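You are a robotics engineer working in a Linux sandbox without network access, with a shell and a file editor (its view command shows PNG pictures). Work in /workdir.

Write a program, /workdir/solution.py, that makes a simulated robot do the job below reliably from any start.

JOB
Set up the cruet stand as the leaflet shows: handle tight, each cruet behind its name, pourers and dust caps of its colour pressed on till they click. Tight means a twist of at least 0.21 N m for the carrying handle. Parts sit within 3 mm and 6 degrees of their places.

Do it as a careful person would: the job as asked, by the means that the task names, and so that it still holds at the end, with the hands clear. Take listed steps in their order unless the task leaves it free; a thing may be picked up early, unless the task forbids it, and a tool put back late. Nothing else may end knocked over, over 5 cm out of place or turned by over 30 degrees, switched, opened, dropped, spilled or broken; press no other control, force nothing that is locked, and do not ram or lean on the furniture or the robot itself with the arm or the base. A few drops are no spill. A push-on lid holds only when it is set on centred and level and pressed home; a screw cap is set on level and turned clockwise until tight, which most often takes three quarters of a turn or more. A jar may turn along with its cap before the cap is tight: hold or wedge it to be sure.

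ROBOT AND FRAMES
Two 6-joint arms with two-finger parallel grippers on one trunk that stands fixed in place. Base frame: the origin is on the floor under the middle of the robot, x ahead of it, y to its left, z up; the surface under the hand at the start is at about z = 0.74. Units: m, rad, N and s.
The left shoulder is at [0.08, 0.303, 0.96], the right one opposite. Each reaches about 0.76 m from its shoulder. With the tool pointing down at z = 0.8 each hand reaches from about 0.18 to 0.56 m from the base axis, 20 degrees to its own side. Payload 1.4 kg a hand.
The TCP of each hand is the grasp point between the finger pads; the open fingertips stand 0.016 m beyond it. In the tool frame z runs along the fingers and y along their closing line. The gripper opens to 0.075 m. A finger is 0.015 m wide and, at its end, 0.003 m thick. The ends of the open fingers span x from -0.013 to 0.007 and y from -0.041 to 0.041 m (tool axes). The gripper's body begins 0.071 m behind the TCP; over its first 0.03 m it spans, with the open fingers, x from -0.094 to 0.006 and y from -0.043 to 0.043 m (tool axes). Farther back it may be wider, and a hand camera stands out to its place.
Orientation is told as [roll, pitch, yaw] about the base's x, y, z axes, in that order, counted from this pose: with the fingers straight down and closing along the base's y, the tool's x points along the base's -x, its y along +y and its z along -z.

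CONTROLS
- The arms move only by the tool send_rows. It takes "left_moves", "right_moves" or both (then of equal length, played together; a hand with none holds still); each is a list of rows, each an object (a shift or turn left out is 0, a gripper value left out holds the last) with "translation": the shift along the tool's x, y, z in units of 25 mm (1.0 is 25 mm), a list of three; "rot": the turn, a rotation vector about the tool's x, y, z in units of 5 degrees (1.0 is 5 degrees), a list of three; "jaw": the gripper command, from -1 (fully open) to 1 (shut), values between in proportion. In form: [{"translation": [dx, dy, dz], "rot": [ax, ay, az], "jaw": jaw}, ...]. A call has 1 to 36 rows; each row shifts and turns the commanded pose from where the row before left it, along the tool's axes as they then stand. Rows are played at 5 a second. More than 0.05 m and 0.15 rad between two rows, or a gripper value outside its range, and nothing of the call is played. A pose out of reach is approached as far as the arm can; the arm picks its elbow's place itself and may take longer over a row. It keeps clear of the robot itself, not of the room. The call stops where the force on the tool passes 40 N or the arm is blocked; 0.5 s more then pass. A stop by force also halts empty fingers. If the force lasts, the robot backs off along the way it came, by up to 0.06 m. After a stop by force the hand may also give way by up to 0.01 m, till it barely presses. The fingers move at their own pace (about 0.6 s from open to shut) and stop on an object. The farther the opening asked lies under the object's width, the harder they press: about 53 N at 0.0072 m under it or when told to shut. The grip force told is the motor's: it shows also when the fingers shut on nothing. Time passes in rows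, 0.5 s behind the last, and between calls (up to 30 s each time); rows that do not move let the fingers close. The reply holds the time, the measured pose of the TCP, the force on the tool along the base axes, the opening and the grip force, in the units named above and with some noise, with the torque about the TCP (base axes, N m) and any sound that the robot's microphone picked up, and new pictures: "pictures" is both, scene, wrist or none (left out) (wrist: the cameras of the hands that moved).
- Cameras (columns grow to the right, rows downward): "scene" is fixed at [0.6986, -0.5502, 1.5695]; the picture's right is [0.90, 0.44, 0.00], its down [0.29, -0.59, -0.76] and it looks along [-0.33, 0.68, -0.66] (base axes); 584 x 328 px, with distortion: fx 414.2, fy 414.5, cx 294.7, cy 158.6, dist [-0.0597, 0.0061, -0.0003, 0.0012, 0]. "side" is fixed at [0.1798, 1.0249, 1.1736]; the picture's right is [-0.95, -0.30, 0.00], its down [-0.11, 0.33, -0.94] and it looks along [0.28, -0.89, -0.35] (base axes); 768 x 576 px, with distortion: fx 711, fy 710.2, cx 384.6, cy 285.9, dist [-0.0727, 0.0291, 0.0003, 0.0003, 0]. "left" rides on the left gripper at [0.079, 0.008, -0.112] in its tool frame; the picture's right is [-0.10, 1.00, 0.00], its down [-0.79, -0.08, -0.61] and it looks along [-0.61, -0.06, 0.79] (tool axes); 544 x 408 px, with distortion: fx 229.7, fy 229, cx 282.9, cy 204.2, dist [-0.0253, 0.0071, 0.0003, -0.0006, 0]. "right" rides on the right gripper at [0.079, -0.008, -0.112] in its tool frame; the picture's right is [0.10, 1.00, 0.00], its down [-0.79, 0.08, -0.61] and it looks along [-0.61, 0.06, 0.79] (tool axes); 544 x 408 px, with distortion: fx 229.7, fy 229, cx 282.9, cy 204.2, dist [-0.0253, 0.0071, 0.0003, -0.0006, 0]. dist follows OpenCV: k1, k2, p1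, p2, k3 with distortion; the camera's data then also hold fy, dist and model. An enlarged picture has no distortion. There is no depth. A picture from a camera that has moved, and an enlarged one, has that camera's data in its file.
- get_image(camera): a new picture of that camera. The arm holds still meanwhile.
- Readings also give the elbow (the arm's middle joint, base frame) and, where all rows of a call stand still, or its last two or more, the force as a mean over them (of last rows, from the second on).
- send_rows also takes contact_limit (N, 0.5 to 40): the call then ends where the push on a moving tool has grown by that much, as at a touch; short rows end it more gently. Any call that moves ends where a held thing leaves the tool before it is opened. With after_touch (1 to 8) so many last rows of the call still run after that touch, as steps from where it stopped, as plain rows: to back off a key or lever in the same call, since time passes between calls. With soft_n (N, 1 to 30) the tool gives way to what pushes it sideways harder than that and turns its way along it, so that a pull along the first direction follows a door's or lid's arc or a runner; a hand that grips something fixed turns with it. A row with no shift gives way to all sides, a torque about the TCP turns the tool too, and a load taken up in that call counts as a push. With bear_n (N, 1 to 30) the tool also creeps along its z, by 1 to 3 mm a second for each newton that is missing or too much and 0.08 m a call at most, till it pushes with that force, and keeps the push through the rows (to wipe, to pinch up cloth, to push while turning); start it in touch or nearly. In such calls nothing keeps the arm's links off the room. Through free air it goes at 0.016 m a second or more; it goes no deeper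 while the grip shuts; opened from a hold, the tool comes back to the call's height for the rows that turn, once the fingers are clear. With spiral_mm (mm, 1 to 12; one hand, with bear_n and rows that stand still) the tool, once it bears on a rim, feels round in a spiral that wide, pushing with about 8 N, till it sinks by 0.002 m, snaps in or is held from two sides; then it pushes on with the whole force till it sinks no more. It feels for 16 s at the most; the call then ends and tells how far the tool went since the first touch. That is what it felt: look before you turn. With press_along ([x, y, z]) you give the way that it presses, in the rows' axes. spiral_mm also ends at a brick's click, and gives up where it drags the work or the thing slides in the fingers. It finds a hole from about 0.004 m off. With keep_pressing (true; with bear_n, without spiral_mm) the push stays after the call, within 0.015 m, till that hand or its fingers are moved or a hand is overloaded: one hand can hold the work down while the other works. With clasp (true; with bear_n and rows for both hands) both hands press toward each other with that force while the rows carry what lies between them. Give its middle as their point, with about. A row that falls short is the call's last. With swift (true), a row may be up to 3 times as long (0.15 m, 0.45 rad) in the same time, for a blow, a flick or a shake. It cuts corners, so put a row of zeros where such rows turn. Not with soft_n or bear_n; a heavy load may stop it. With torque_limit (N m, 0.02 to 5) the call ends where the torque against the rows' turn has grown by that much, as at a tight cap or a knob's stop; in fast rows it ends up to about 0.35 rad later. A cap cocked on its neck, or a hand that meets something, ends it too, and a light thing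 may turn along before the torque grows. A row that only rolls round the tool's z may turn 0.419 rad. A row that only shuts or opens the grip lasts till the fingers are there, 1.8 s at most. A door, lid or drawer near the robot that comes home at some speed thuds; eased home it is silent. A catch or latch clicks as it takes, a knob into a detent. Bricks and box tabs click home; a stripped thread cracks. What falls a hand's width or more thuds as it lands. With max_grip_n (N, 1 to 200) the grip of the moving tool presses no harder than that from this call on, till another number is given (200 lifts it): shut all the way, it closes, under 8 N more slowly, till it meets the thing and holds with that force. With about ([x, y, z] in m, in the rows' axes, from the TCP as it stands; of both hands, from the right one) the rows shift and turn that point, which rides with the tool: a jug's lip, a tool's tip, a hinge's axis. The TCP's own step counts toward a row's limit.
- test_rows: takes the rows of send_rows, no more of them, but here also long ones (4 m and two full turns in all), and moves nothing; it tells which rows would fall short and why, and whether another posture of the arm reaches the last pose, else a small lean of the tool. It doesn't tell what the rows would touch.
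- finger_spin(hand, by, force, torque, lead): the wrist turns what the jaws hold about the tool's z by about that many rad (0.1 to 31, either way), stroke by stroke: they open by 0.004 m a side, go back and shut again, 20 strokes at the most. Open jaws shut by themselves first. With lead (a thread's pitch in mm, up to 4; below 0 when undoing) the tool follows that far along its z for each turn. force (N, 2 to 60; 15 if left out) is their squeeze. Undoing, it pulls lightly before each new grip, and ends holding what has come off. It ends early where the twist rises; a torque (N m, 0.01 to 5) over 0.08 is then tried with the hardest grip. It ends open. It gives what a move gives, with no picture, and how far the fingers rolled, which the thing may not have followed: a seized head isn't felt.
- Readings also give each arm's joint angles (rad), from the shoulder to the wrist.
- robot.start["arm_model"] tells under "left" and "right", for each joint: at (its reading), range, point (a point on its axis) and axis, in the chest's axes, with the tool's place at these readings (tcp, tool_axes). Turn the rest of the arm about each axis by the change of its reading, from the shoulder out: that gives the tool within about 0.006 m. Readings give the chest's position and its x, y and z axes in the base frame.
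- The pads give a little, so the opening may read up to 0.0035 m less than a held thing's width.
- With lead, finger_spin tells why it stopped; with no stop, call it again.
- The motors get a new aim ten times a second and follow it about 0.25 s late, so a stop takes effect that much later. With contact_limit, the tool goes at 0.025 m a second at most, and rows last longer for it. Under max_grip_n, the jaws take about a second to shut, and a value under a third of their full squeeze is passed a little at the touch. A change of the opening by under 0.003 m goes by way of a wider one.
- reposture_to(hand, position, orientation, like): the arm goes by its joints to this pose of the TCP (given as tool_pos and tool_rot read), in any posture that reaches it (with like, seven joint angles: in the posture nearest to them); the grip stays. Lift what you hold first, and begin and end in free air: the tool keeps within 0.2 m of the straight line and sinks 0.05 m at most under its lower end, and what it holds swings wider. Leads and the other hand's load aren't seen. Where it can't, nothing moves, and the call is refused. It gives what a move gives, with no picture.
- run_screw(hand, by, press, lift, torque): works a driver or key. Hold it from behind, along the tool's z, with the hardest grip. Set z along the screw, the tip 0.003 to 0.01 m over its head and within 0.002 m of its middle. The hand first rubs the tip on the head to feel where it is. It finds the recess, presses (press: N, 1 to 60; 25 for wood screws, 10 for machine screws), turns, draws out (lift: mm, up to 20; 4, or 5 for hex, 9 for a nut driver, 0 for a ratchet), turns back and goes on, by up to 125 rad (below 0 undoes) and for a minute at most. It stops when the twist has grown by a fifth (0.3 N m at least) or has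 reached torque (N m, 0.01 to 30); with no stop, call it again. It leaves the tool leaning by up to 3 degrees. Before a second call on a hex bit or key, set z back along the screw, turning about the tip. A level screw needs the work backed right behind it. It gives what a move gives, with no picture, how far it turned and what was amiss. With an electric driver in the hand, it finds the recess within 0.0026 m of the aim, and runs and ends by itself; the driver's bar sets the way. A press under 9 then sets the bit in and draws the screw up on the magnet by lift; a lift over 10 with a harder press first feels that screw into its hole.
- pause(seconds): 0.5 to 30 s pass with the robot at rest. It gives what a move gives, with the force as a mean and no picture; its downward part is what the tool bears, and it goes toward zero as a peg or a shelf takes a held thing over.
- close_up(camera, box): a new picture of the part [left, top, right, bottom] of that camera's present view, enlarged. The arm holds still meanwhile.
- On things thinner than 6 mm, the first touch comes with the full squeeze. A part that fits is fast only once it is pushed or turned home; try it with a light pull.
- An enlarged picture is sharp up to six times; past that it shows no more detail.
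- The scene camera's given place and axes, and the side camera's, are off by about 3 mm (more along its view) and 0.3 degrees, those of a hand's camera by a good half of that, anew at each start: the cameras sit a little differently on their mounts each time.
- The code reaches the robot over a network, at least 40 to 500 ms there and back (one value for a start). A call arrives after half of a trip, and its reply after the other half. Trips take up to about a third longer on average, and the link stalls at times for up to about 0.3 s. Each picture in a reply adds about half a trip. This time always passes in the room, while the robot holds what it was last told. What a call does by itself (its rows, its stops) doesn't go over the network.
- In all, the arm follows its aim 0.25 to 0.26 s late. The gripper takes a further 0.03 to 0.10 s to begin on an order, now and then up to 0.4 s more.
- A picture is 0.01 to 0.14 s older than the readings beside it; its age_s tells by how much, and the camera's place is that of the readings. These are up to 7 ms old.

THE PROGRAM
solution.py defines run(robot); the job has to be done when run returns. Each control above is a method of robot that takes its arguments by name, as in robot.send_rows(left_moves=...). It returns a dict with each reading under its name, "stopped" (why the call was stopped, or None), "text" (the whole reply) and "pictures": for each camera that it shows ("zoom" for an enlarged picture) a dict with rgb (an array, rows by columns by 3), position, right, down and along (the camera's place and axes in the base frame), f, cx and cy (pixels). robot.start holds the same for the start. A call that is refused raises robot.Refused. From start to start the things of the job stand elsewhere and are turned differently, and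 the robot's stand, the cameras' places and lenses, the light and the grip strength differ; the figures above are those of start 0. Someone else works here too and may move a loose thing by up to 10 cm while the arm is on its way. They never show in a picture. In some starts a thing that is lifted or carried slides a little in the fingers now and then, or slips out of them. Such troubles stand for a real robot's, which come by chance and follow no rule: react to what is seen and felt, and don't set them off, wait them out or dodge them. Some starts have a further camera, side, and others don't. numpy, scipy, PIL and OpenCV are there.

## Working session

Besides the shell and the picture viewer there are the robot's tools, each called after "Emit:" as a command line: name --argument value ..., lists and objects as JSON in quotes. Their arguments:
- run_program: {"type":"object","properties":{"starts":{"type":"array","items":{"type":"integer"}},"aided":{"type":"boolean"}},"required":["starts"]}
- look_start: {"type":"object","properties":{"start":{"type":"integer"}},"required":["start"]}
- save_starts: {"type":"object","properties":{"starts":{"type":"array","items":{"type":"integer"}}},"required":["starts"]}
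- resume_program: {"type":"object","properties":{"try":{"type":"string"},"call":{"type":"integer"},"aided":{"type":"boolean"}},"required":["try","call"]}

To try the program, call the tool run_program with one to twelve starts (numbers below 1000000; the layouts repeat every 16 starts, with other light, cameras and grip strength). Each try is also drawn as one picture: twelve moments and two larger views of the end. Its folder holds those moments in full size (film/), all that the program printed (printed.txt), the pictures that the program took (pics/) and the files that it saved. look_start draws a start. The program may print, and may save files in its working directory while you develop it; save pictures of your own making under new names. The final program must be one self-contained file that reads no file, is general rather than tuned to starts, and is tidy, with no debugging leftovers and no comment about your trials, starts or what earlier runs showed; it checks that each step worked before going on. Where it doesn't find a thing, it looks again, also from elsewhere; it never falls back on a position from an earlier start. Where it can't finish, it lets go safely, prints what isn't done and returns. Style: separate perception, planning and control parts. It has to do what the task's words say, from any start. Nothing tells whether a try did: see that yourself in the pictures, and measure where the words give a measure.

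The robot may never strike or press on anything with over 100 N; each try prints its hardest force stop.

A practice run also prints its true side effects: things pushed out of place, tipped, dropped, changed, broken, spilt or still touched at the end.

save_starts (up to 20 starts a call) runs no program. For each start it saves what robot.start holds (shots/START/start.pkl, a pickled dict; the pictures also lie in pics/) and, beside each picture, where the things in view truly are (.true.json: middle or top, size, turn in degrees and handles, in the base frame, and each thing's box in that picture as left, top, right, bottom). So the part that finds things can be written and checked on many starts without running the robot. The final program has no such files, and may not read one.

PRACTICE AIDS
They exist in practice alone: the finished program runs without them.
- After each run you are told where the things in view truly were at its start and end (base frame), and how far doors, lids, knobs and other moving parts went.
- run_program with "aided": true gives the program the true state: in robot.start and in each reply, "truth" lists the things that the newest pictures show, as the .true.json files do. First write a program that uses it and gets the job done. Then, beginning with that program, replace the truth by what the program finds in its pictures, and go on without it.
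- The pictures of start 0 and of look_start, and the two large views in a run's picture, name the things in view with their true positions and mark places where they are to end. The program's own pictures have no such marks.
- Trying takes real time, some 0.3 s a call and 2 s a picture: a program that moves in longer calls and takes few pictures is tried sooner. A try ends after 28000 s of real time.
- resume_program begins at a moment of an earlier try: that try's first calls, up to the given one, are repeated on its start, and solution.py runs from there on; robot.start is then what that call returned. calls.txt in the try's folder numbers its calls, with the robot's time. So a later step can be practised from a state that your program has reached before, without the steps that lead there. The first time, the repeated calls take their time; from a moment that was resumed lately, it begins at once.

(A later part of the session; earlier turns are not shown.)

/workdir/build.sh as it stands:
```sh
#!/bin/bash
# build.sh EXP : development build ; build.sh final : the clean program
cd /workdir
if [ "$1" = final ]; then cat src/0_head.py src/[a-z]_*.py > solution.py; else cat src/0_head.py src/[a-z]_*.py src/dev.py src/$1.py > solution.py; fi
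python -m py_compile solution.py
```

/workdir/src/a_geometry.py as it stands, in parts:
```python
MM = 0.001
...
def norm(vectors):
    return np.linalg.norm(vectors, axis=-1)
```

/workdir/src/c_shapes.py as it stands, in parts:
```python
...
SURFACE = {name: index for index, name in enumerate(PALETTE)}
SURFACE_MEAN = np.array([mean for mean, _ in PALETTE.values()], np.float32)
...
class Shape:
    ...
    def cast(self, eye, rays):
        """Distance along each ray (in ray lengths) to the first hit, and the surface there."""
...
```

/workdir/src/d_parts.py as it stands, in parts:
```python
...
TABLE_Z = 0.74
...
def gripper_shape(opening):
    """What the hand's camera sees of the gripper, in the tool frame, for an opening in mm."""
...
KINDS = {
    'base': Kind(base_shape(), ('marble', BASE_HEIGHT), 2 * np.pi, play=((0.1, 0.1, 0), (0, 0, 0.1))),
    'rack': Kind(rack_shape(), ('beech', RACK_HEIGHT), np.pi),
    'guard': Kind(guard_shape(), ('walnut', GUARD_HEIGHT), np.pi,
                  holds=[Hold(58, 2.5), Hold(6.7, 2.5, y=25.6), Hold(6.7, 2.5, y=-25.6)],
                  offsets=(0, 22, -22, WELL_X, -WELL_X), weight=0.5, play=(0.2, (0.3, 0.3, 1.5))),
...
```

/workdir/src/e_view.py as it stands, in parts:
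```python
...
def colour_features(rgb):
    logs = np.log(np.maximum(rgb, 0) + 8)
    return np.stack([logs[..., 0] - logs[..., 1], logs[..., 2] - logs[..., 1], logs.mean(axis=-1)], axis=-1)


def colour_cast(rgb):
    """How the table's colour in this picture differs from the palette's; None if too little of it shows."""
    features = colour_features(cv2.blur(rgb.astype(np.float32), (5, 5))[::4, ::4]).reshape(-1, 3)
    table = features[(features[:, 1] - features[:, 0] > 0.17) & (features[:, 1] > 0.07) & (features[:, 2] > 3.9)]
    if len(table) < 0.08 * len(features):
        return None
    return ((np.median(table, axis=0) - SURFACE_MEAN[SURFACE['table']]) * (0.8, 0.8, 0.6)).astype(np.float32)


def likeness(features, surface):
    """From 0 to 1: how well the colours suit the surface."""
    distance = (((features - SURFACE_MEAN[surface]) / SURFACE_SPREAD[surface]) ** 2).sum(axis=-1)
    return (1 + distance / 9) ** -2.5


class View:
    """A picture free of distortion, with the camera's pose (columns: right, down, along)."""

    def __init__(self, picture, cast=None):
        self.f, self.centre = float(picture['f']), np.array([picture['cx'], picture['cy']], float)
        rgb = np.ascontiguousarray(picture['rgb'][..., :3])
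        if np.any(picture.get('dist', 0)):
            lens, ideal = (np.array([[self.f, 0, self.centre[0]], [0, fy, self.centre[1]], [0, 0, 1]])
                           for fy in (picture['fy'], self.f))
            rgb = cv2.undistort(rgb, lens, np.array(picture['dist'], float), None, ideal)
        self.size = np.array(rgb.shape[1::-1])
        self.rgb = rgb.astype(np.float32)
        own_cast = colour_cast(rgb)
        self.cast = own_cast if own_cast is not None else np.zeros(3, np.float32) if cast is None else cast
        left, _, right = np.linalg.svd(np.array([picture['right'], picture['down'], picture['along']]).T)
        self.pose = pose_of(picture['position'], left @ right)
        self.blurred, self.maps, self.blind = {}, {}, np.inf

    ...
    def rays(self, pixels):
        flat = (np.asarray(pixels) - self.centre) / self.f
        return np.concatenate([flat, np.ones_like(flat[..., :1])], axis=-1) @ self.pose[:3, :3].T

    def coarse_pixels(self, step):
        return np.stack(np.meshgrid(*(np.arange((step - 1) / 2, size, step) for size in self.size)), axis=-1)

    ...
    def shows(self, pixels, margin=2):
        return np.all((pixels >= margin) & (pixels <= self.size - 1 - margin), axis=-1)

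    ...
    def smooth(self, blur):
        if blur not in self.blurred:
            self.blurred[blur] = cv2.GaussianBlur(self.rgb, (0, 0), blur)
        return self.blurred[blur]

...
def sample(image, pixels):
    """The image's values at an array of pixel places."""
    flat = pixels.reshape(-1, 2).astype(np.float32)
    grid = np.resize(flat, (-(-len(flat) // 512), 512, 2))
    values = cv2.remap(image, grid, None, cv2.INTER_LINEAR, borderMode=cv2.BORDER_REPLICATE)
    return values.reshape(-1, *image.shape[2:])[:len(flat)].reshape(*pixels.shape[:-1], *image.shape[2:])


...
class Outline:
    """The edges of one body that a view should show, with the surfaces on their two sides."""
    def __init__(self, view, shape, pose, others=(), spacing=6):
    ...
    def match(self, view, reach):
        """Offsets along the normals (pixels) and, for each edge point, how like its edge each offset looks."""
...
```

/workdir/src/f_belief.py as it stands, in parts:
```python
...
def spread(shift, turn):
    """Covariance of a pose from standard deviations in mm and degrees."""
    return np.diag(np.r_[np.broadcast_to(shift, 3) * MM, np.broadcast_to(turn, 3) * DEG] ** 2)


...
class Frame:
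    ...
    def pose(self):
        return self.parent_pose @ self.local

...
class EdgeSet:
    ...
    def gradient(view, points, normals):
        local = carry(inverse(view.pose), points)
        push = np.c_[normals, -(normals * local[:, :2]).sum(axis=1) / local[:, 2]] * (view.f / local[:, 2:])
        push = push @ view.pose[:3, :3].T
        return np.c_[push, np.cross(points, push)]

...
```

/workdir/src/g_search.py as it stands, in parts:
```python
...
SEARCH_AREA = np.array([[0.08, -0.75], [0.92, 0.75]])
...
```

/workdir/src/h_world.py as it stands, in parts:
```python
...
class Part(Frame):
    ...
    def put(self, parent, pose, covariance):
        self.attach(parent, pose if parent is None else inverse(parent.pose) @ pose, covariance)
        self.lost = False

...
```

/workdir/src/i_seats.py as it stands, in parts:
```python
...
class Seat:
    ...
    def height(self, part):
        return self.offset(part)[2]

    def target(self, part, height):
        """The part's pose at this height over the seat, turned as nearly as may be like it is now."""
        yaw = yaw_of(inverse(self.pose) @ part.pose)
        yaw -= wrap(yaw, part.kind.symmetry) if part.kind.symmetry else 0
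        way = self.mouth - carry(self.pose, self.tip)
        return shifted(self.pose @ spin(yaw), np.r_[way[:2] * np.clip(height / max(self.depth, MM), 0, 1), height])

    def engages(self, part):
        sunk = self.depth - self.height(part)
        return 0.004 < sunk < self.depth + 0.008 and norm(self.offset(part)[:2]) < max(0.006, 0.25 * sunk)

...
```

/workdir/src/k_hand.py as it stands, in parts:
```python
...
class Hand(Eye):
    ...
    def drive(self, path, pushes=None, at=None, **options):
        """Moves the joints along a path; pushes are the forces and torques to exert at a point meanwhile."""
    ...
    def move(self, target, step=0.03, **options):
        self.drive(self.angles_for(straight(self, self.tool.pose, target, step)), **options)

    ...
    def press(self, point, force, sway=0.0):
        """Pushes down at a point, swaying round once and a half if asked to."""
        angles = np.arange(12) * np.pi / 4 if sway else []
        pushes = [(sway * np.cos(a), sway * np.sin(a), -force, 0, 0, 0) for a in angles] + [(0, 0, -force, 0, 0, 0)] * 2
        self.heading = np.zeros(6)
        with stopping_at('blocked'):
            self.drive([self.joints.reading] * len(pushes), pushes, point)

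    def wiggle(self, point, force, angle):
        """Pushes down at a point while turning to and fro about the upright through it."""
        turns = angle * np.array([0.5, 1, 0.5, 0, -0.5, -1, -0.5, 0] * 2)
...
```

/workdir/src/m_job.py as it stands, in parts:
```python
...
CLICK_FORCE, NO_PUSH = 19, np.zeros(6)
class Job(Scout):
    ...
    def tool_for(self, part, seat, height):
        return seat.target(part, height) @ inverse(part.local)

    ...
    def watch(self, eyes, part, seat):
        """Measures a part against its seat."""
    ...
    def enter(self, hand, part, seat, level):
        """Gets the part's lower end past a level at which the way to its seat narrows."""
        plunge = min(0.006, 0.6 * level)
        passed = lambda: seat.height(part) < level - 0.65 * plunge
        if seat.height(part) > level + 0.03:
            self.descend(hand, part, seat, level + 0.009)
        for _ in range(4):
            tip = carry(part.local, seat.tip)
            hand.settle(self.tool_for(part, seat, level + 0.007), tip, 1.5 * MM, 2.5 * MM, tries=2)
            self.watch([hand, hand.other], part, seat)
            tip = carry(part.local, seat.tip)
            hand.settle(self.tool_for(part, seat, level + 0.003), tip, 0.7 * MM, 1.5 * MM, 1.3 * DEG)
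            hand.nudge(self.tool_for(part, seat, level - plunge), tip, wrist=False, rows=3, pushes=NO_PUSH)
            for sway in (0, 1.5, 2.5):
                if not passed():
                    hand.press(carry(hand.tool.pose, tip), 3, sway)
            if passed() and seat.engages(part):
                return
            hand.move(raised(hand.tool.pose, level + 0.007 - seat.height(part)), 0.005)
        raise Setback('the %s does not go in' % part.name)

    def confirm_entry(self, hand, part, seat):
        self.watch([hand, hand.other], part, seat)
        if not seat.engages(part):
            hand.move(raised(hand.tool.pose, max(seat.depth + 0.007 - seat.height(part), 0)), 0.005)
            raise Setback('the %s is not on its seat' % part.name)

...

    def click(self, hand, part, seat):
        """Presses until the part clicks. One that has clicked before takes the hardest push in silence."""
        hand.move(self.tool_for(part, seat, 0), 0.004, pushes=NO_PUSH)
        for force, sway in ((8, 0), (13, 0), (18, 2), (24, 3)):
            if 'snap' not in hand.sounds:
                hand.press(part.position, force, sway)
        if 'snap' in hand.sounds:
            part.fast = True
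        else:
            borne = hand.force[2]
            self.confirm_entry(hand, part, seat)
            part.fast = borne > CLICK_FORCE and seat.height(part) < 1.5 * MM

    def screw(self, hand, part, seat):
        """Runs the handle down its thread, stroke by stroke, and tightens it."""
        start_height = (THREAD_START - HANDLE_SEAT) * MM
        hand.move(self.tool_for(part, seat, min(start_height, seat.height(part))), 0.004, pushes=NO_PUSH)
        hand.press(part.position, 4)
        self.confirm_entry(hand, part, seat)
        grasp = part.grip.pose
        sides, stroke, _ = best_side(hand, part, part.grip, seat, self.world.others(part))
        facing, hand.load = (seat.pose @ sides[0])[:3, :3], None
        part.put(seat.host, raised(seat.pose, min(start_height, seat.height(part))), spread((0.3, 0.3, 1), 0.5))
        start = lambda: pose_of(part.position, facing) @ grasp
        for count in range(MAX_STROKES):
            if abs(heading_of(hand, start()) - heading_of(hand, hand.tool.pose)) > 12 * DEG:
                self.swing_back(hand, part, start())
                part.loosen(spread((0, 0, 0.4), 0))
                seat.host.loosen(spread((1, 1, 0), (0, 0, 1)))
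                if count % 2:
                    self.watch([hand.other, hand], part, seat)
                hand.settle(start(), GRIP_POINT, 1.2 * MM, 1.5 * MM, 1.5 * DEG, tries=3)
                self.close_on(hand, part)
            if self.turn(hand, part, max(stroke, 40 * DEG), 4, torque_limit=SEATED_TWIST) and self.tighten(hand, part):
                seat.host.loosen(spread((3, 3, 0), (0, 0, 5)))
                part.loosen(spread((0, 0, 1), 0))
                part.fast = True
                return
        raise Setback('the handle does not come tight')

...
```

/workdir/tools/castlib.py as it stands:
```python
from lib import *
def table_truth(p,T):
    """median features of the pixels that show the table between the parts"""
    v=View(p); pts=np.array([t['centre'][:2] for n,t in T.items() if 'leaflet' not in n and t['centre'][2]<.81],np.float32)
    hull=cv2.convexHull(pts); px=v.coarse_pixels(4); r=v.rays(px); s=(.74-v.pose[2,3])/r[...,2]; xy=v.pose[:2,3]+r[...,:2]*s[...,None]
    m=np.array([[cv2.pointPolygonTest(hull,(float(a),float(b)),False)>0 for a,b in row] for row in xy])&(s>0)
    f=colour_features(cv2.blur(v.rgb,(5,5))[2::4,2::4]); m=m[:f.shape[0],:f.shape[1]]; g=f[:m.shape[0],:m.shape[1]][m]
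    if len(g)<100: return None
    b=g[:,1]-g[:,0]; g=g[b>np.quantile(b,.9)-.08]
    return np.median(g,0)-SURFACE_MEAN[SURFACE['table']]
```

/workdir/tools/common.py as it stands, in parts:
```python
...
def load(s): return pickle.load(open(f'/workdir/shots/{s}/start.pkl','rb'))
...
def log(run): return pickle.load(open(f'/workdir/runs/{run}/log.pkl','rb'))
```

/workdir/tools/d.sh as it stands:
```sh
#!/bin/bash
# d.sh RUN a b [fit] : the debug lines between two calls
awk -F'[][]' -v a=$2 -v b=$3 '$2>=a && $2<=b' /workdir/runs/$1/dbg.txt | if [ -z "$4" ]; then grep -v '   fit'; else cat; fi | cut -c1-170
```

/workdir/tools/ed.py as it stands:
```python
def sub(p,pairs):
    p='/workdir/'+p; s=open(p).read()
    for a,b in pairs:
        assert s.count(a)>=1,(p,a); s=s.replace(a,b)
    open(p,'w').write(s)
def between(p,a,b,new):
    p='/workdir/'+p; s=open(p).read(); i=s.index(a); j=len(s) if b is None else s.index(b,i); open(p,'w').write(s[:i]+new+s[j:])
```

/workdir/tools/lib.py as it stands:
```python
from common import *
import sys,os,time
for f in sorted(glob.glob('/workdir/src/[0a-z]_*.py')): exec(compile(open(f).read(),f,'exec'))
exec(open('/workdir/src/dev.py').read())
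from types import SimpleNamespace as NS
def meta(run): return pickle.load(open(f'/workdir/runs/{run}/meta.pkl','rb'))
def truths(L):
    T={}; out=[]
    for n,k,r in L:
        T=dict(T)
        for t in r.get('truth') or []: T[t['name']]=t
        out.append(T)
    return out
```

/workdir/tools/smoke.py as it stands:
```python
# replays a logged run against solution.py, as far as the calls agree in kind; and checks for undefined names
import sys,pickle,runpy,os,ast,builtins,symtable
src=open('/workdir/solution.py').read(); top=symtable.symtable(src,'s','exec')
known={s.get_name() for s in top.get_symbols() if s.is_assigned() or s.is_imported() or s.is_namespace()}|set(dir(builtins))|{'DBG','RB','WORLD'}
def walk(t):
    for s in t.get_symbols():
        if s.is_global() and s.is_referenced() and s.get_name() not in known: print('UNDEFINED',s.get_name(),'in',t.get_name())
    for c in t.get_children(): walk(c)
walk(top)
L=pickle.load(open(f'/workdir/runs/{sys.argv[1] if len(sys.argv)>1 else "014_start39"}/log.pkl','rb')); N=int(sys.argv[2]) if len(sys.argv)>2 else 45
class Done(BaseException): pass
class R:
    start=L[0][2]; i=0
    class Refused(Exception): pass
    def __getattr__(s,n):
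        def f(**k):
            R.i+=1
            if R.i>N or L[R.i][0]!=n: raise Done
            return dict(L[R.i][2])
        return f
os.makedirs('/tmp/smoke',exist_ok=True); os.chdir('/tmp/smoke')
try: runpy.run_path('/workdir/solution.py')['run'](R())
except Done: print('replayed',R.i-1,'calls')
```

```bash
cd /workdir/tools && cat > /tmp/c.py <<'E'
from castlib import *
D=pickle.load(open('/tmp/casts.pk','rb')); R=[]
def est(v,geo,q):
    px=v.coarse_pixels(4).reshape(-1,2); f=colour_features(sample(v.smooth(1.5),px))
    keep=f[:,2]>3.9
    if geo:
        r=v.rays(px); s=(TABLE_Z-v.pose[2,3])/r[:,2]; xy=v.pose[:2,3]+r[:,:2]*s[:,None]
        keep&=(s>0)&np.all((xy>SEARCH_AREA[0])&(xy<SEARCH_AREA[1]),axis=1)
    f=f[keep]; b=f[:,1]-f[:,0]; t=f[b>np.quantile(b,q)-.1]
    return np.median(t,0)-SURFACE_MEAN[SURFACE['table']],len(t)/len(px)
last=None
for s,n,t,c in D:
    if s!=last: st=load(s); last=s
    v=View(st['pictures'][n]); es=[est(v,g,q) for g,q in((0,.95),(0,.98),(1,.9))]
    R.append([np.r_[e-t,k] for e,k in es])
R=np.array(R); np.set_printoptions(precision=3)
for j in range(3): print(j,R[:,j].mean(0),R[:,j].std(0),R[:,j].min(0),R[:,j].max(0))
E
PYTHONPATH=.:$PYTHONPATH python /tmp/c.py
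```

```text
0 [ 0.001 -0.001 -0.023  0.281] [0.004 0.004 0.062 0.109] [-0.013 -0.013 -0.184  0.07 ] [0.014 0.011 0.148 0.493]
1 [ 0.001 -0.001 -0.021  0.279] [0.004 0.004 0.062 0.109] [-0.013 -0.013 -0.181  0.066] [0.014 0.011 0.15  0.49 ]
2 [ 0.001 -0.001 -0.02   0.266] [0.004 0.004 0.061 0.115] [-0.013 -0.013 -0.176  0.025] [0.014 0.012 0.142 0.494]
```

```bash
cd /workdir && sed -n 95,219p src/f_belief.py; ls tools
```

```text
class Belief:
    """The frames with their joint covariance; pictures correct them."""

    def __init__(self):
        self.frames, self.covariance = [], np.zeros((0, 0))

    def add(self, frame, covariance):
        size = len(self.covariance)
        self.frames.append(frame)
        self.covariance = np.pad(self.covariance, (0, len(covariance)))
        self.covariance[size:, size:] = covariance
        return slice(size, len(self.covariance))

    def fade(self, block, kept, added):
        self.covariance[block, :] *= np.reshape(kept, (-1, 1))
        self.covariance[:, block] *= kept
        self.covariance[block, block] += added

    def doubt(self, frame, other, point):
        """Covariance of a point's place on one frame as seen from another."""
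        moves = np.c_[np.eye(3), -cross_matrix(point)] @ (frame.twists() - other.twists())
        return moves @ self.covariance @ moves.T

    def save(self):
        return [frame.save() for frame in self.frames], self.covariance.copy()

    def restore(self, saved, step=None):
        states, self.covariance = saved[0], saved[1].copy()
        for frame, state in zip(self.frames, states):
            frame.restore(state, np.zeros(frame.block.stop - frame.block.start) if step is None else step[frame.block])


class EdgeSet:
    """One body's outline in a view with the edges found near it, linear in the body's twist.

    Each picture may also show the body a little displaced, and its outline a little swollen."""

    def __init__(self, view, camera, body, scenery, covariance, limit):
        self.body = body
        self.outline = outline = Outline(view, body.shape, body.pose, scenery)
        self.moves = np.pad(body.twists() - camera.twists(), ((0, 1), (0, 0)))
        points = carry(body.pose, outline.local)
        self.depth = carry(inverse(view.pose), points)[:, 2]
        self.slopes = np.c_[self.gradient(view, points, outline.normal), outline.outward * view.f / self.depth]
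        doubt = self.moves @ covariance @ self.moves.T
        self.doubt = np.sqrt(np.einsum('ni,ij,nj->n', self.slopes, doubt, self.slopes).max(initial=0))
        self.reach = float(np.clip(3 * self.doubt + 4, 0, limit))
        self.noise = np.hypot(0.3, 0.05 * MM * view.f / self.depth) * np.sqrt(max(3.0, len(outline) / 25))
        self.information, self.pull = np.zeros((7, 7)), np.zeros(7)
        if len(outline):
            self.offsets, self.scores = outline.match(view, self.reach)
            blur = 0.1 * MM + 0.15 * self.depth.mean() / view.f
            sizes = np.diag([blur] * 3 + [0.1 * DEG] * 3 + [1.2 * blur])
            sizes[:3, 3:6] = cross_matrix(points.mean(axis=0)) @ sizes[3:6, 3:6]
            self.nuisance = sizes @ sizes.T

    @staticmethod
    def gradient(view, points, normals):
        local = carry(inverse(view.pose), points)
        push = np.c_[normals, -(normals * local[:, :2]).sum(axis=1) / local[:, 2]] * (view.f / local[:, 2:])
        push = push @ view.pose[:3, :3].T
        return np.c_[push, np.cross(points, push)]

    def equations(self, step, narrowing):
        """Normal equations for a further step, from the edge that suits each point best."""
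        twist = self.moves @ step
        expected = self.slopes @ (twist + self.nuisance @ (self.pull - self.information @ twist))
        width = max(self.reach * narrowing, 0.8)
        pick = (self.scores * np.exp(-0.5 * ((self.offsets - expected[:, None]) / (1.5 * width)) ** 2)).argmax(axis=1)
        found, self.score = (values[np.arange(len(pick)), pick] for values in (self.offsets, self.scores))
        self.misfit = found - expected
        self.weight = self.outline.trust * np.minimum(self.score / 0.3, 1) / (1 + (self.misfit / width) ** 2) ** 2
        weighted = self.slopes.T * (self.weight / self.noise ** 2)
        weighted = np.linalg.solve(np.eye(7) + weighted @ self.slopes @ self.nuisance, weighted)
        self.information, self.pull = weighted @ self.slopes, weighted @ found
        return self.moves.T @ self.information @ self.moves, self.moves.T @ self.pull

    def quality(self, view):
        """The share of the outline that was found where the fit puts it."""
        close = np.abs(self.misfit) < np.maximum(1.3, 0.4 * MM * view.f / self.depth)
        return float(self.outline.trust @ (close * np.minimum(self.score / 0.15, 1)) / self.outline.trust.sum())


def fit_view(belief, view, camera, bodies, scenery=()):
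    """Corrects the belief so that the bodies' edges meet the picture's.

    scenery holds the frames that may hide them. Gives, for each body that shows, how well it fits."""
    saved = belief.save()
    prior, size = saved[1], len(saved[1])
    step, covariance = np.zeros(size), prior

    def edge_set(body, limit):
        view.pose = camera.pose
        others = [(frame.shape, frame.pose) for frame in dict.fromkeys([*bodies, *scenery]) if frame is not body]
        return EdgeSet(view, camera, body, others, covariance, limit)

    def solve(information, pull):
        posterior = np.linalg.solve(np.eye(size) + prior @ information, prior)
        return posterior @ (pull + information @ step), (posterior + posterior.T) / 2

    for body in bodies:
        edges = edge_set(body, 4)
        if len(edges.outline) >= 12 and edges.doubt > 4:
            shift = edges.outline.best_shift(view, min(3.5 * edges.doubt, 0.2 * view.f))
            middle = np.tile(carry(body.pose, edges.outline.local).mean(axis=0), (2, 1))
            rows = EdgeSet.gradient(view, middle, np.eye(2)) @ edges.moves[:6]
            gain = covariance @ rows.T @ np.linalg.inv(rows @ covariance @ rows.T + 4 * np.eye(2))
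            step, covariance = step + gain @ shift, covariance - gain @ rows @ covariance
            belief.restore(saved, step)
    sets = []
    for limit in (24, 12, 6, 4):
        sets = [edges for edges in (edge_set(body, limit) for body in bodies) if len(edges.outline) >= 8]
        if not sets:
            belief.restore(saved)
            return {}
        new_step = step
        for narrowing in (0.6, 0.45, 0.33, 0.25, 0.2):
            terms = [edges.equations(new_step - step, narrowing) for edges in sets]
            new_step, posterior = solve(*(sum(column) for column in zip(*terms)))
        step = new_step
        belief.restore(saved, step)
    belief.covariance = posterior
    view.pose = camera.pose
    return {edges.body: edges.quality(view) for edges in sets}
a.py
blocked.py
cal.py
cal2.py
cal3.py
calls.py
cases.py
castlib.py
cmdpose.py
cmp.py
common.py
d.sh
det0.py
det1.py
dims.py
ed.py
elbow.py
entries.py
err.py
err2.py
err3.py
fing.py
fit0.py
fl.py
kin0.py
l2.py
l3.py
l4.py
layouts.py
leaf.py
leafdata.py
leafeval.py
leaflib.py
leans.py
lib.py
look5.py
look5b.py
lyoff.py
moves.py
pal.py
planoff.py
probe.py
show.py
smoke.py
st.py
stiff.py
summ.py
tr.py
tr2.py
track.py
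truecam.py
wall.py
```

```bash
cd /workdir/tools && cat > /tmp/x.py <<'E'
from ed import *
between('src/e_view.py',"def colour_cast","def likeness",'''def colour_cast(rgb, usual=None):
    """How the table's colour in a picture differs from the palette's; the camera's usual cast if too little of it
    shows. Where that is not yet known, the table is taken to be the bluest large surface."""
    features = colour_features(cv2.blur(rgb, (5, 5))[::4, ::4]).reshape(-1, 3)
    casts = (features - SURFACE_MEAN[SURFACE['table']])[features[:, 2] > 3.9] * np.float32((1, 1, 0.6))
    if usual is None:
        blueness = casts[:, 1] - casts[:, 0]
        return np.median(casts[blueness > np.quantile(blueness, 0.97) - 0.1], axis=0)
    table = casts[norm(casts[:, :2] - usual[:2]) < 0.08]
    return np.median(table, axis=0) if len(table) > 0.08 * len(features) else usual


''')
sub('src/e_view.py',[("""        own_cast = colour_cast(rgb)
        self.cast = own_cast if own_cast is not None else np.zeros(3, np.float32) if cast is None else cast
""","""        self.cast = colour_cast(self.rgb, usual_cast)
"""),("def __init__(self, picture, cast=None):","def __init__(self, picture, usual_cast=None):")])
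E
PYTHONPATH=. python /tmp/x.py; cat > qual.py <<'E'
# quality of logged fits (at the logged poses) under variants of the cast
from lib import *
import collections
def old_cast(rgb):
    features = colour_features(cv2.blur(rgb.astype(np.float32), (5, 5))[::4, ::4]).reshape(-1, 3)
    table = features[(features[:, 1] - features[:, 0] > 0.17) & (features[:, 1] > 0.07) & (features[:, 2] > 3.9)]
    if len(table) < 0.08 * len(features): return None
    return ((np.median(table, axis=0) - SURFACE_MEAN[SURFACE['table']]) * (0.8, 0.8, 0.6)).astype(np.float32)
def score(v,m,name):
    others=[(KINDS[n].shape,p) for n,p in m['poses'].items() if n!=name]+[(gripper_shape(round(o*1000,1)),p) for p,o in m['tools'].values()]
    o=Outline(v,KINDS[name].shape,m['poses'][name],others)
    if len(o)<12: return None
    def f():
        off,sc=o.match(v,4); s=(sc*(np.abs(off)<2.5)).max(1); return o.trust@np.minimum(s/.15,1)/o.trust.sum(), o.trust@s/o.trust.sum()
    return f
for run in sys.argv[1:]:
    L=log(run); M=meta(run); lens={n:View(p) for n,p in L[0][2]['pictures'].items()}; oc={n:old_cast(l.rgb) for n,l in lens.items()}; out=collections.defaultdict(list)
    ks=[k for k in sorted(M) if 'zoom' in L[k][2]['pictures'] and k<600]
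    for k in ks[::max(1,len(ks)//70)]:
        m=M[k]; cam=L[k][1]['camera']; v=View(L[k][2]['pictures']['zoom'],lens[cam].cast); v.pose=m['camera']; c=v.cast; o=old_cast(v.rgb); o=o if o is not None else oc[cam] if oc[cam] is not None else np.zeros(3)
        for name in m['bodies']:
            f=score(v,m,name) if name in m['poses'] else None
            if f:
                row=[]
                for v.cast in (o,c*(.8,.8,1),c,c*(1.15,1.15,1),c*(1,1,1.5)): row.append(f())
                out[cam].append(row)
    for cam,r in out.items():
        r=np.array(r)
        if len(r)>10: print(run,cam,len(r),lens[cam].cast,r[...,0].mean(0),r[...,1].mean(0))
    del L
E
python qual.py 021_start91 020_start86 021_start92 021_start94 019_start83 019_start77
```

```text
021_start91 right 101 [-0.01  0.01  0.03] [0.92 0.92 0.92 0.93 0.93] [0.45 0.45 0.45 0.45 0.45]
021_start91 left 105 [ 0.2  -0.12  0.07] [0.38 0.76 0.77 0.77 0.77] [0.06 0.3  0.33 0.31 0.34]
020_start86 left 83 [ 0.04 -0.02  0.03] [0.94 0.94 0.94 0.94 0.94] [0.46 0.47 0.47 0.47 0.47]
020_start86 right 88 [ 0.11 -0.09 -0.01] [0.84 0.87 0.86 0.85 0.86] [0.23 0.37 0.36 0.35 0.37]
021_start92 left 120 [-0.03  0.06  0.24] [0.89 0.89 0.89 0.89 0.89] [0.42 0.42 0.42 0.41 0.42]
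021_start92 right 126 [-0.01 -0.02  0.24] [0.88 0.88 0.88 0.88 0.89] [0.37 0.37 0.37 0.37 0.36]
021_start94 left 125 [-0.02 -0.01  0.03] [0.9  0.9  0.9  0.91 0.9 ] [0.43 0.43 0.43 0.43 0.43]
021_start94 right 138 [-0.02 -0.01 -0.02] [0.85 0.85 0.85 0.85 0.85] [0.34 0.34 0.35 0.35 0.34]
019_start83 left 100 [0.01 0.02 0.03] [0.91 0.91 0.91 0.91 0.91] [0.41 0.41 0.41 0.4  0.41]
019_start83 right 123 [0.04 0.   0.09] [0.92 0.92 0.92 0.92 0.92] [0.46 0.46 0.45 0.45 0.45]
019_start77 left 120 [ 0.07 -0.06  0.09] [0.89 0.89 0.89 0.89 0.89] [0.4  0.42 0.43 0.42 0.43]
019_start77 right 97 [ 0.05 -0.05  0.11] [0.89 0.89 0.88 0.88 0.88] [0.4  0.4  0.4  0.39 0.39]
```

```bash
cd /workdir/tools && grep -n "mount =====" ../runs/021_start94/dbg.txt; ./d.sh 021_start94 380 545 fit | cut -c1-150 | sed 's/base -1.00.*//' | head -70
```

```text
20:[25] mount ===== guard
57:[88] mount ===== handle
116:[248] mount ===== green cruet
143:[312] mount ===== red cruet
178:[377] mount ===== green pourer
248:[544] mount ===== red pourer
269:[583] mount ===== green cap
290:[618] mount ===== red cap
[381] suspects -> 1 []
[383]    fit right green pourer 0.83 [-2.4 -0.7  1. ]
[387]    fit right green pourer 0.80 [-0.2 -0.2  0.1]
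[392]    fit right green pourer 0.78 [-0.4  0.2  0.1]
[392] pick -> w 0.0262
[397]    fit right green pourer 0.81 [-0.1 -0.2  0.1] green cruet 0.99 [0.2 1.4 0.2] base 0.88 [-0.2  1.3  0.4] guard 0.56 [-0.3  1.1  0.4]
[398]    fit left green pourer 0.82 [1.1 1.  0.4] green cruet 0.91 [ 1.4 -1.1  1.2] 
[398] bring_over -> green pourer off [ 4.3 -1.4 36.7] turn [0.2 0.1 0. ] fast False TRUE ([4.3, 3.2, 37.0], 0, -69.0) 
[401]    fit right green pourer 0.81 [ 0.1  0.1 -0. ] green cruet 0.95 [0.2 0.9 0.1] base 0.81 [-0.   0.6  0.2] guard 0.54 [-0.   0.6  0.2]
[402]    fit left green pourer 0.89 [ 0.5  1.  -0.5] green cruet 0.95 [ 0.5  0.5 -0.4] 
[409] press -> 3 0 F [3.3 1.2 3.3]  green pourer off [-0.2  0.2 15.2] turn [ 0.1 -0.6  0. ] fast False TRUE ([2.3, 1.1, 16.0], 0, -69.0)
[410] press -> 3 1.5 F [-2.7 -0.8 -1. ]  green pourer off [-5.7  2.7  7.5] turn [ 0.9 -2.1  0. ] fast False TRUE ([-1.7, -0.9, 6.0], 2, -69.0)
[414]    fit right green pourer 0.79 [-0. -0.  0.] green cruet 0.99 [0.8 0.2 0.1] base 0.84 [-0.1  0.3  0.1] guard 0.54 [-0.2  0.3  0.1]
[415]    fit left green pourer 0.88 [0.5 0.2 0.5] green cruet 0.97 [ 0.8 -0.6  0.9] 
[419] press -> 3 0 F [6.3 2.5 5.4]  green pourer off [ 1.9 -1.2 15.5] turn [ 0.1 -0.  -0. ] fast False TRUE ([4.0, 2.2, 16.0], 0, -69.0)
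[420] press -> 3 1.5 F [3.  1.8 3.2]  green pourer off [ 3.9 -3.6 15. ] turn [0.1 0.5 0. ] fast False TRUE ([8.0, 2.2, 16.0], 1, -69.0)
[421] press -> 3 2.5 F [1.1 1.7 3.1]  green pourer off [ 8.  -5.6 15.3] turn [-0.4  1.4  0. ] fast False TRUE ([11.0, 3.2, 16.0], 2, -69.0)
[424]    fit right green pourer 0.82 [-0.   0.   0.1] green cruet 0.97 [0.5 0.7 0.1] base 0.88 [-0.1  0.6  0.2] guard 0.52 [-0.3  0.5  0.2]
[425]    fit left green pourer 0.85 [ 0.2  0.3 -0.2] green cruet 0.96 [ 0.2 -0.5  0.1] 
[433] press -> 3 0 F [2.7 1.1 4.4]  green pourer off [ 1.5 -0.1 14.5] turn [ 0.2 -0.9  0. ] fast False TRUE ([2.4, 3.1, 16.0], 1, -68.0)
[434] press -> 3 1.5 F [-3.  -0.9  0.4]  green pourer off [ 1.4  0.2 14.3] turn [ 0.1 -0.8  0. ] fast False TRUE ([3.4, 3.1, 16.0], 1, -68.0)
[435] press -> 3 2.5 F [-2.3 -0.6  2.1]  green pourer off [ 6.8 -2.1 14.7] turn [-0.6  0.5 -0. ] fast False TRUE ([6.4, 7.1, 16.0], 1, -68.0)
[439]    fit right green pourer 0.81 [-0.  -0.1  0.1] green cruet 0.96 [ 0.8 -0.4 -0.3] base 0.89 [ 0.5 -0.5 -0.2] guard 0.51 [ 0.5 -0.5 -0.2]
[440]    fit left green pourer 0.90 [0.2 0.1 0.1] green cruet 0.95 [ 0.2 -0.6  0.2] 
[448] press -> 3 0 F [1.  0.1 1.1]  green pourer off [-5.9  2.4  7.6] turn [ 0.9 -2.6  0. ] fast False TRUE ([0.5, -0.8, 6.0], 2, -68.0)
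[449] SETBACK the green pourer does not go in
[449] recover False
[453] suspects -> 3 []
[456]    fit right green pourer 0.81 [0.1 0.1 0. ] green cruet 0.99 [-0.2  1.   0.1] base 0.89 [-0.1  0.5  0.1] guard 0.55 [-0.2  0.4  0. ]
[457]    fit left green pourer 0.84 [-0.2 -0.6 -0.1] green cruet 0.95 [ 0.  -0.7 -0.1] 
[457] bring_over -> green pourer off [ 1.9 -4.8 33.6] turn [-0.3  0.3 -0. ] fast False TRUE ([5.6, -1.8, 33.0], 1, -69.0) 
[460]    fit right green pourer 0.84 [0.  0.1 0.1] green cruet 0.94 [-0.1  0.1 -0.5] base 0.77 [-0.2 -0.3 -0.6] guard 0.52 [-0.1 -0.3 -0.6]
[461]    fit left green pourer 0.87 [-0.2 -0.5  0.1] green cruet 0.93 [-0.  -0.4 -0. ] 
[466] press -> 3 0 F [6.5 3.1 5. ]  green pourer off [ 4.2 -0.7 15.4] turn [0.2 0.1 0. ] fast False TRUE ([5.7, 4.1, 16.0], 0, -69.0)
[467] press -> 3 1.5 F [0.2 0.5 1.6]  green pourer off [ 5.3 -1.9 15.2] turn [0.2 0.5 0. ] fast False TRUE ([6.7, 5.1, 16.0], 1, -69.0)
[468] press -> 3 2.5 F [5.7 1.8 3.2]  green pourer off [ 9.5 -3.2 16.1] turn [-0.1  1.3  0. ] fast False TRUE ([9.7, 8.1, 16.0], 2, -68.0)
[472]    fit right green pourer 0.83 [-0.  -0.1  0.1] green cruet 0.96 [ 0.3  0.2 -0.2] base 0.90 [ 0.3 -0.1 -0.1] guard 0.53 [ 0.2 -0.1 -0.1]
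[473]    fit left green pourer 0.93 [-0.  -0.  -0.2] green cruet 0.92 [ 0.1 -0.3 -0.1] 
[483] press -> 3 0 F [-0.5 -0.3  2.3]  green pourer off [ 1.8 -0.6 15.4] turn [ 0.5 -0.9  0. ] fast False TRUE ([4.8, 2.2, 16.0], 1, -68.0)
[484] press -> 3 1.5 F [1.5 0.9 2.5]  green pourer off [ 5.8 -3.  15.4] turn [ 0.3 -0.3  0. ] fast False TRUE ([8.8, 4.2, 16.0], 0, -68.0)
[485] press -> 3 2.5 F [2.3 1.4 1.8]  green pourer off [11.6 -5.7 15.4] turn [-0.2  0.8  0. ] fast False TRUE ([12.8, 9.2, 16.0], 1, -68.0)
[489]    fit right green pourer 0.80 [0.1 0.1 0. ] green cruet 0.96 [0.2 0.8 0.3] base 0.85 [0.1 0.5 0.4] guard 0.51 [0.  0.4 0.4]
[490]    fit left green pourer 0.91 [ 0.1  0.7 -0.8] green cruet 0.91 [-0.1 -0.1 -0.3] 
[498] press -> 3 0 F [-1.4 -0.4  4. ]  green pourer off [ 2.3 -0.3 14.4] turn [ 0.6 -1.   0. ] fast False TRUE ([4.8, 3.2, 16.0], 1, -68.0)
[499] press -> 3 1.5 F [0.5 0.5 3.2]  green pourer off [ 4.4 -1.6 14.6] turn [ 0.3 -0.6  0. ] fast False TRUE ([7.8, 2.2, 16.0], 0, -68.0)
[500] press -> 3 2.5 F [-1.5 -0.6  1.4]  green pourer off [ 8.4 -3.5 15.4] turn [-0.1  0.2  0. ] fast False TRUE ([11.8, 5.2, 16.0], 1, -68.0)
[504]    fit right green pourer 0.79 [ 0.  -0.   0.1] green cruet 0.99 [ 0.2  0.3 -0.2] base 0.80 [ 0.1  0.  -0.2] guard 0.52 [ 0.1  0.  -0.1]
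[505]    fit left green pourer 0.86 [-0.1 -0.2 -0.1] green cruet 0.91 [-0.1 -0.4 -0.1] 
[515] press -> 3 0 F [-3.5 -1.7  1.1]  green pourer off [ 0.4 -0.2 15.2] turn [ 0.5 -0.6  0. ] fast False TRUE ([3.8, 2.3, 16.0], 0, -68.0)
[516] press -> 3 1.5 F [2.7 0.5 3.6]  green pourer off [ 2.3 -2.3 15. ] turn [ 0.6 -0.1  0. ] fast False TRUE ([6.8, 1.3, 16.0], 1, -68.0)
[517] press -> 3 2.5 F [-2.3  0.1  1.9]  green pourer off [ 9.6 -5.2 15. ] turn [-0.   0.9  0. ] fast False TRUE ([10.8, 8.3, 16.0], 1, -68.0)
[518] SETBACK the green pourer does not go in
[518] recover False
[522] suspects -> 3 []
[524]    fit right green pourer 0.90 [ 0.1  0.1 -0.1] green cruet 1.00 [ 0.3 -0.4 -0.3] base 0.97 [ 0.1 -0.5 -0.3] guard 0.62 [ 0.1 -0.5 -0.4]
[525]    fit left green pourer 0.89 [-0.  -0.1 -0.3] green cruet 0.93 [-0.1 -0.5 -0.1] 
[525] bring_over -> green pourer off [ 1.9 -1.1 29.9] turn [-0.  -0.1 -0. ] fast False TRUE ([3.0, 1.2, 30.0], 0, -79.0) 
[528]    fit right green pourer 0.88 [-0.  -0.   0.1] green cruet 0.94 [ 0.2  0.3 -0.1] base 0.93 [ 0.1  0.1 -0.1] guard 0.61 [ 0.1  0.1 -0.1]
[529]    fit left green pourer 0.91 [-0.  -0.2  0.4] green cruet 0.93 [ 0.  -0.4  0.1] 
[536] press -> 3 0 F [0.8 0.6 1.4]  green pourer off [-5.2  2.1  7.7] turn [ 0.8 -1.6  0. ] fast False TRUE ([-1.0, -0.9, 6.0], 1, -79.0)
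[536] enter -> green pourer off [-5.2  2.1  7.7] turn [ 0.8 -1.6  0. ] fast False TRUE ([-1.0, -0.9, 6.0], 1, -79.0) 
[538] press -> 8 0 F [1.1 0.3 7.4]  green pourer off [-2.2  0.4 -0. ] turn [ 0.1 -0.2  0. ] fast False TRUE ([1.0, 0.1, 1.0], 0, -79.0)
[539] press -> 13 0 F [ 0.2 -0.4 12.2] snap green pourer off [-4.9  1.  -3. ] turn [ 0.6 -0.6  0. ] fast False TRUE ([1.0, 0.1, 0.0], 0, -79.0)
[539] click -> green pourer off [-4.9  1.  -3. ] turn [ 0.6 -0.6  0. ] fast True TRUE ([1.0, 0.1, 0.0], 0, -79.0) snap
[543]    fit right green pourer 0.94 [ 1.6 -0.   2.4] green cruet 1.00 [ 0.3 -0.3  1. ] 
[544]    fit left green pourer 0.88 [ 0.5  0.9 -1.2] green cruet 0.93 [-0.3  0.  -0.3] 
[544] insert -> green pourer off [-0.1 -0.2 -0.1] turn [-0.2 -0.1 -0. ] fast True TRUE ([0.9, 0.0, 0.0], 0, -79.0) snap
[544] mount -> 
[544] mount ===== red pourer
[544] pick red pourer left tilt 0.75 width 0.027600000000000003 cost 0.62
```

```bash
cd /workdir/tools && cat > /tmp/x.py <<'E'
from ed import *
sub('src/k_hand.py',[('''swaying round once and a half if asked to."""''','''swaying round once and a half if asked to; gives the force that was reached."""'''),
("""            self.drive([self.joints.reading] * len(pushes), pushes, point)
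""","""            self.drive([self.joints.reading] * len(pushes), pushes, point)
            return self.force[2]
        return force
""")])
between('src/m_job.py',"    def click(self","    def screw(self",'''    def click(self, hand, part, seat):
        """Presses until the part clicks. One that has clicked before takes the hardest push in silence."""
        hand.move(self.tool_for(part, seat, 0), 0.004, pushes=NO_PUSH)
        borne = 0
        for force, sway in ((8, 0), (13, 0), (18, 2), (24, 3)):
            if 'snap' not in hand.sounds:
                borne = hand.press(part.position, force, sway)
        if 'snap' not in hand.sounds:
            self.confirm_entry(hand, part, seat)
        part.fast = 'snap' in hand.sounds or borne > CLICK_FORCE and seat.height(part) < 1.5 * MM
        if part.fast:
            hand.load = None
            part.put(seat.host, seat.target(part, 0), spread(0.7, 1.5))

''')
sub('src/m_job.py',[("""            if passed() and seat.engages(part):
                return
""","""            if passed() and not seat.engages(part):
                self.watch([hand, hand.other], part, seat)
            if passed() and seat.engages(part):
                return
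""")])
sub('src/i_seats.py',[("max(0.006, 0.25 * sunk)","max(0.008, 0.25 * sunk)")])
E
PYTHONPATH=. python /tmp/x.py; cat > /tmp/c.py <<'E'
from lib import *
D=[]
for s in range(500,560):
    st=load(s)
    for n,p in st['pictures'].items():
        if n=='side': continue
        v=View(p); g=p['rgb'][...,:3].astype(np.float32).mean(2); f=colour_features(v.smooth(1.5))-v.cast
        t=cv2.erode(np.uint8(likeness(f,SURFACE['table'])>.5),np.ones((9,9)))>0
        noise=1.48*np.median(np.abs((g-cv2.GaussianBlur(g,(0,0),2))[t]))/g[t].mean()
        gr=lambda b:np.hypot(*np.gradient(cv2.GaussianBlur(g,(0,0),b))); a,b=gr(.7),gr(2.5); m=b>np.quantile(b,.99)
        D.append((s,n,v.cast[0]-v.cast[1],v.cast[0]+v.cast[1],v.cast[2],noise*100,np.median(a[m]/b[m]),(p['rgb'][...,:3].max(2)>252).mean()*100))
for cams in (('left','right'),('scene',)):
  A=[d for d in D if d[1] in cams]
  for j,name in enumerate(('warm','magenta','bright','noise','sharp','clip'),2):
    B=sorted(A,key=lambda d:d[j]); f=lambda d:f"{d[0]}{d[1][0]}:{d[j]:.2f}"
    print(cams[0],name,*map(f,B[:3]),'| med',round(float(B[len(B)//2][j]),2),'|',*map(f,B[-3:]))
E
PYTHONPATH=.:$PYTHONPATH python /tmp/c.py
```

```text
left warm 516r:-0.14 537l:-0.11 532l:-0.10 | med 0.02 | 512r:0.11 546r:0.19 528r:0.26
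left magenta 538l:-0.08 512r:-0.06 500r:-0.06 | med -0.01 | 544r:0.04 504r:0.04 528r:0.05
left bright 504r:-0.13 550r:-0.13 520l:-0.12 | med 0.05 | 545r:0.20 516l:0.20 524r:0.21
left noise 530l:0.63 547l:0.66 548l:0.66 | med 1.29 | 548r:2.55 506l:2.70 550r:2.73
left sharp 539l:1.71 513l:1.77 557l:1.78 | med 2.04 | 507r:2.32 500r:2.34 532r:2.41
left clip 500r:0.00 500l:0.00 502r:0.00 | med 0.0 | 524r:3.03 513r:3.33 545r:3.71
scene warm 556s:-0.14 520s:-0.10 521s:-0.09 | med 0.01 | 540s:0.10 536s:0.10 557s:0.12
scene magenta 538s:-0.07 556s:-0.06 506s:-0.04 | med -0.0 | 512s:0.02 514s:0.02 516s:0.02
scene bright 554s:-0.07 512s:-0.07 518s:-0.05 | med 0.04 | 524s:0.16 528s:0.16 547s:0.18
scene noise 510s:0.70 520s:0.70 547s:0.72 | med 1.13 | 558s:2.32 546s:2.62 512s:2.77
scene sharp 515s:1.61 557s:1.64 507s:1.69 | med 1.88 | 544s:2.22 524s:2.24 554s:2.27
scene clip 502s:0.00 505s:0.00 506s:0.00 | med 0.05 | 555s:3.78 528s:4.47 516s:4.91
```

```bash
cd /workdir && ./build.sh final && cp solution.py old/final_3.py && awk 'length>120' solution.py | wc -l && ./build.sh full && python tools/smoke.py
```

```text
0
replayed 46 calls
```

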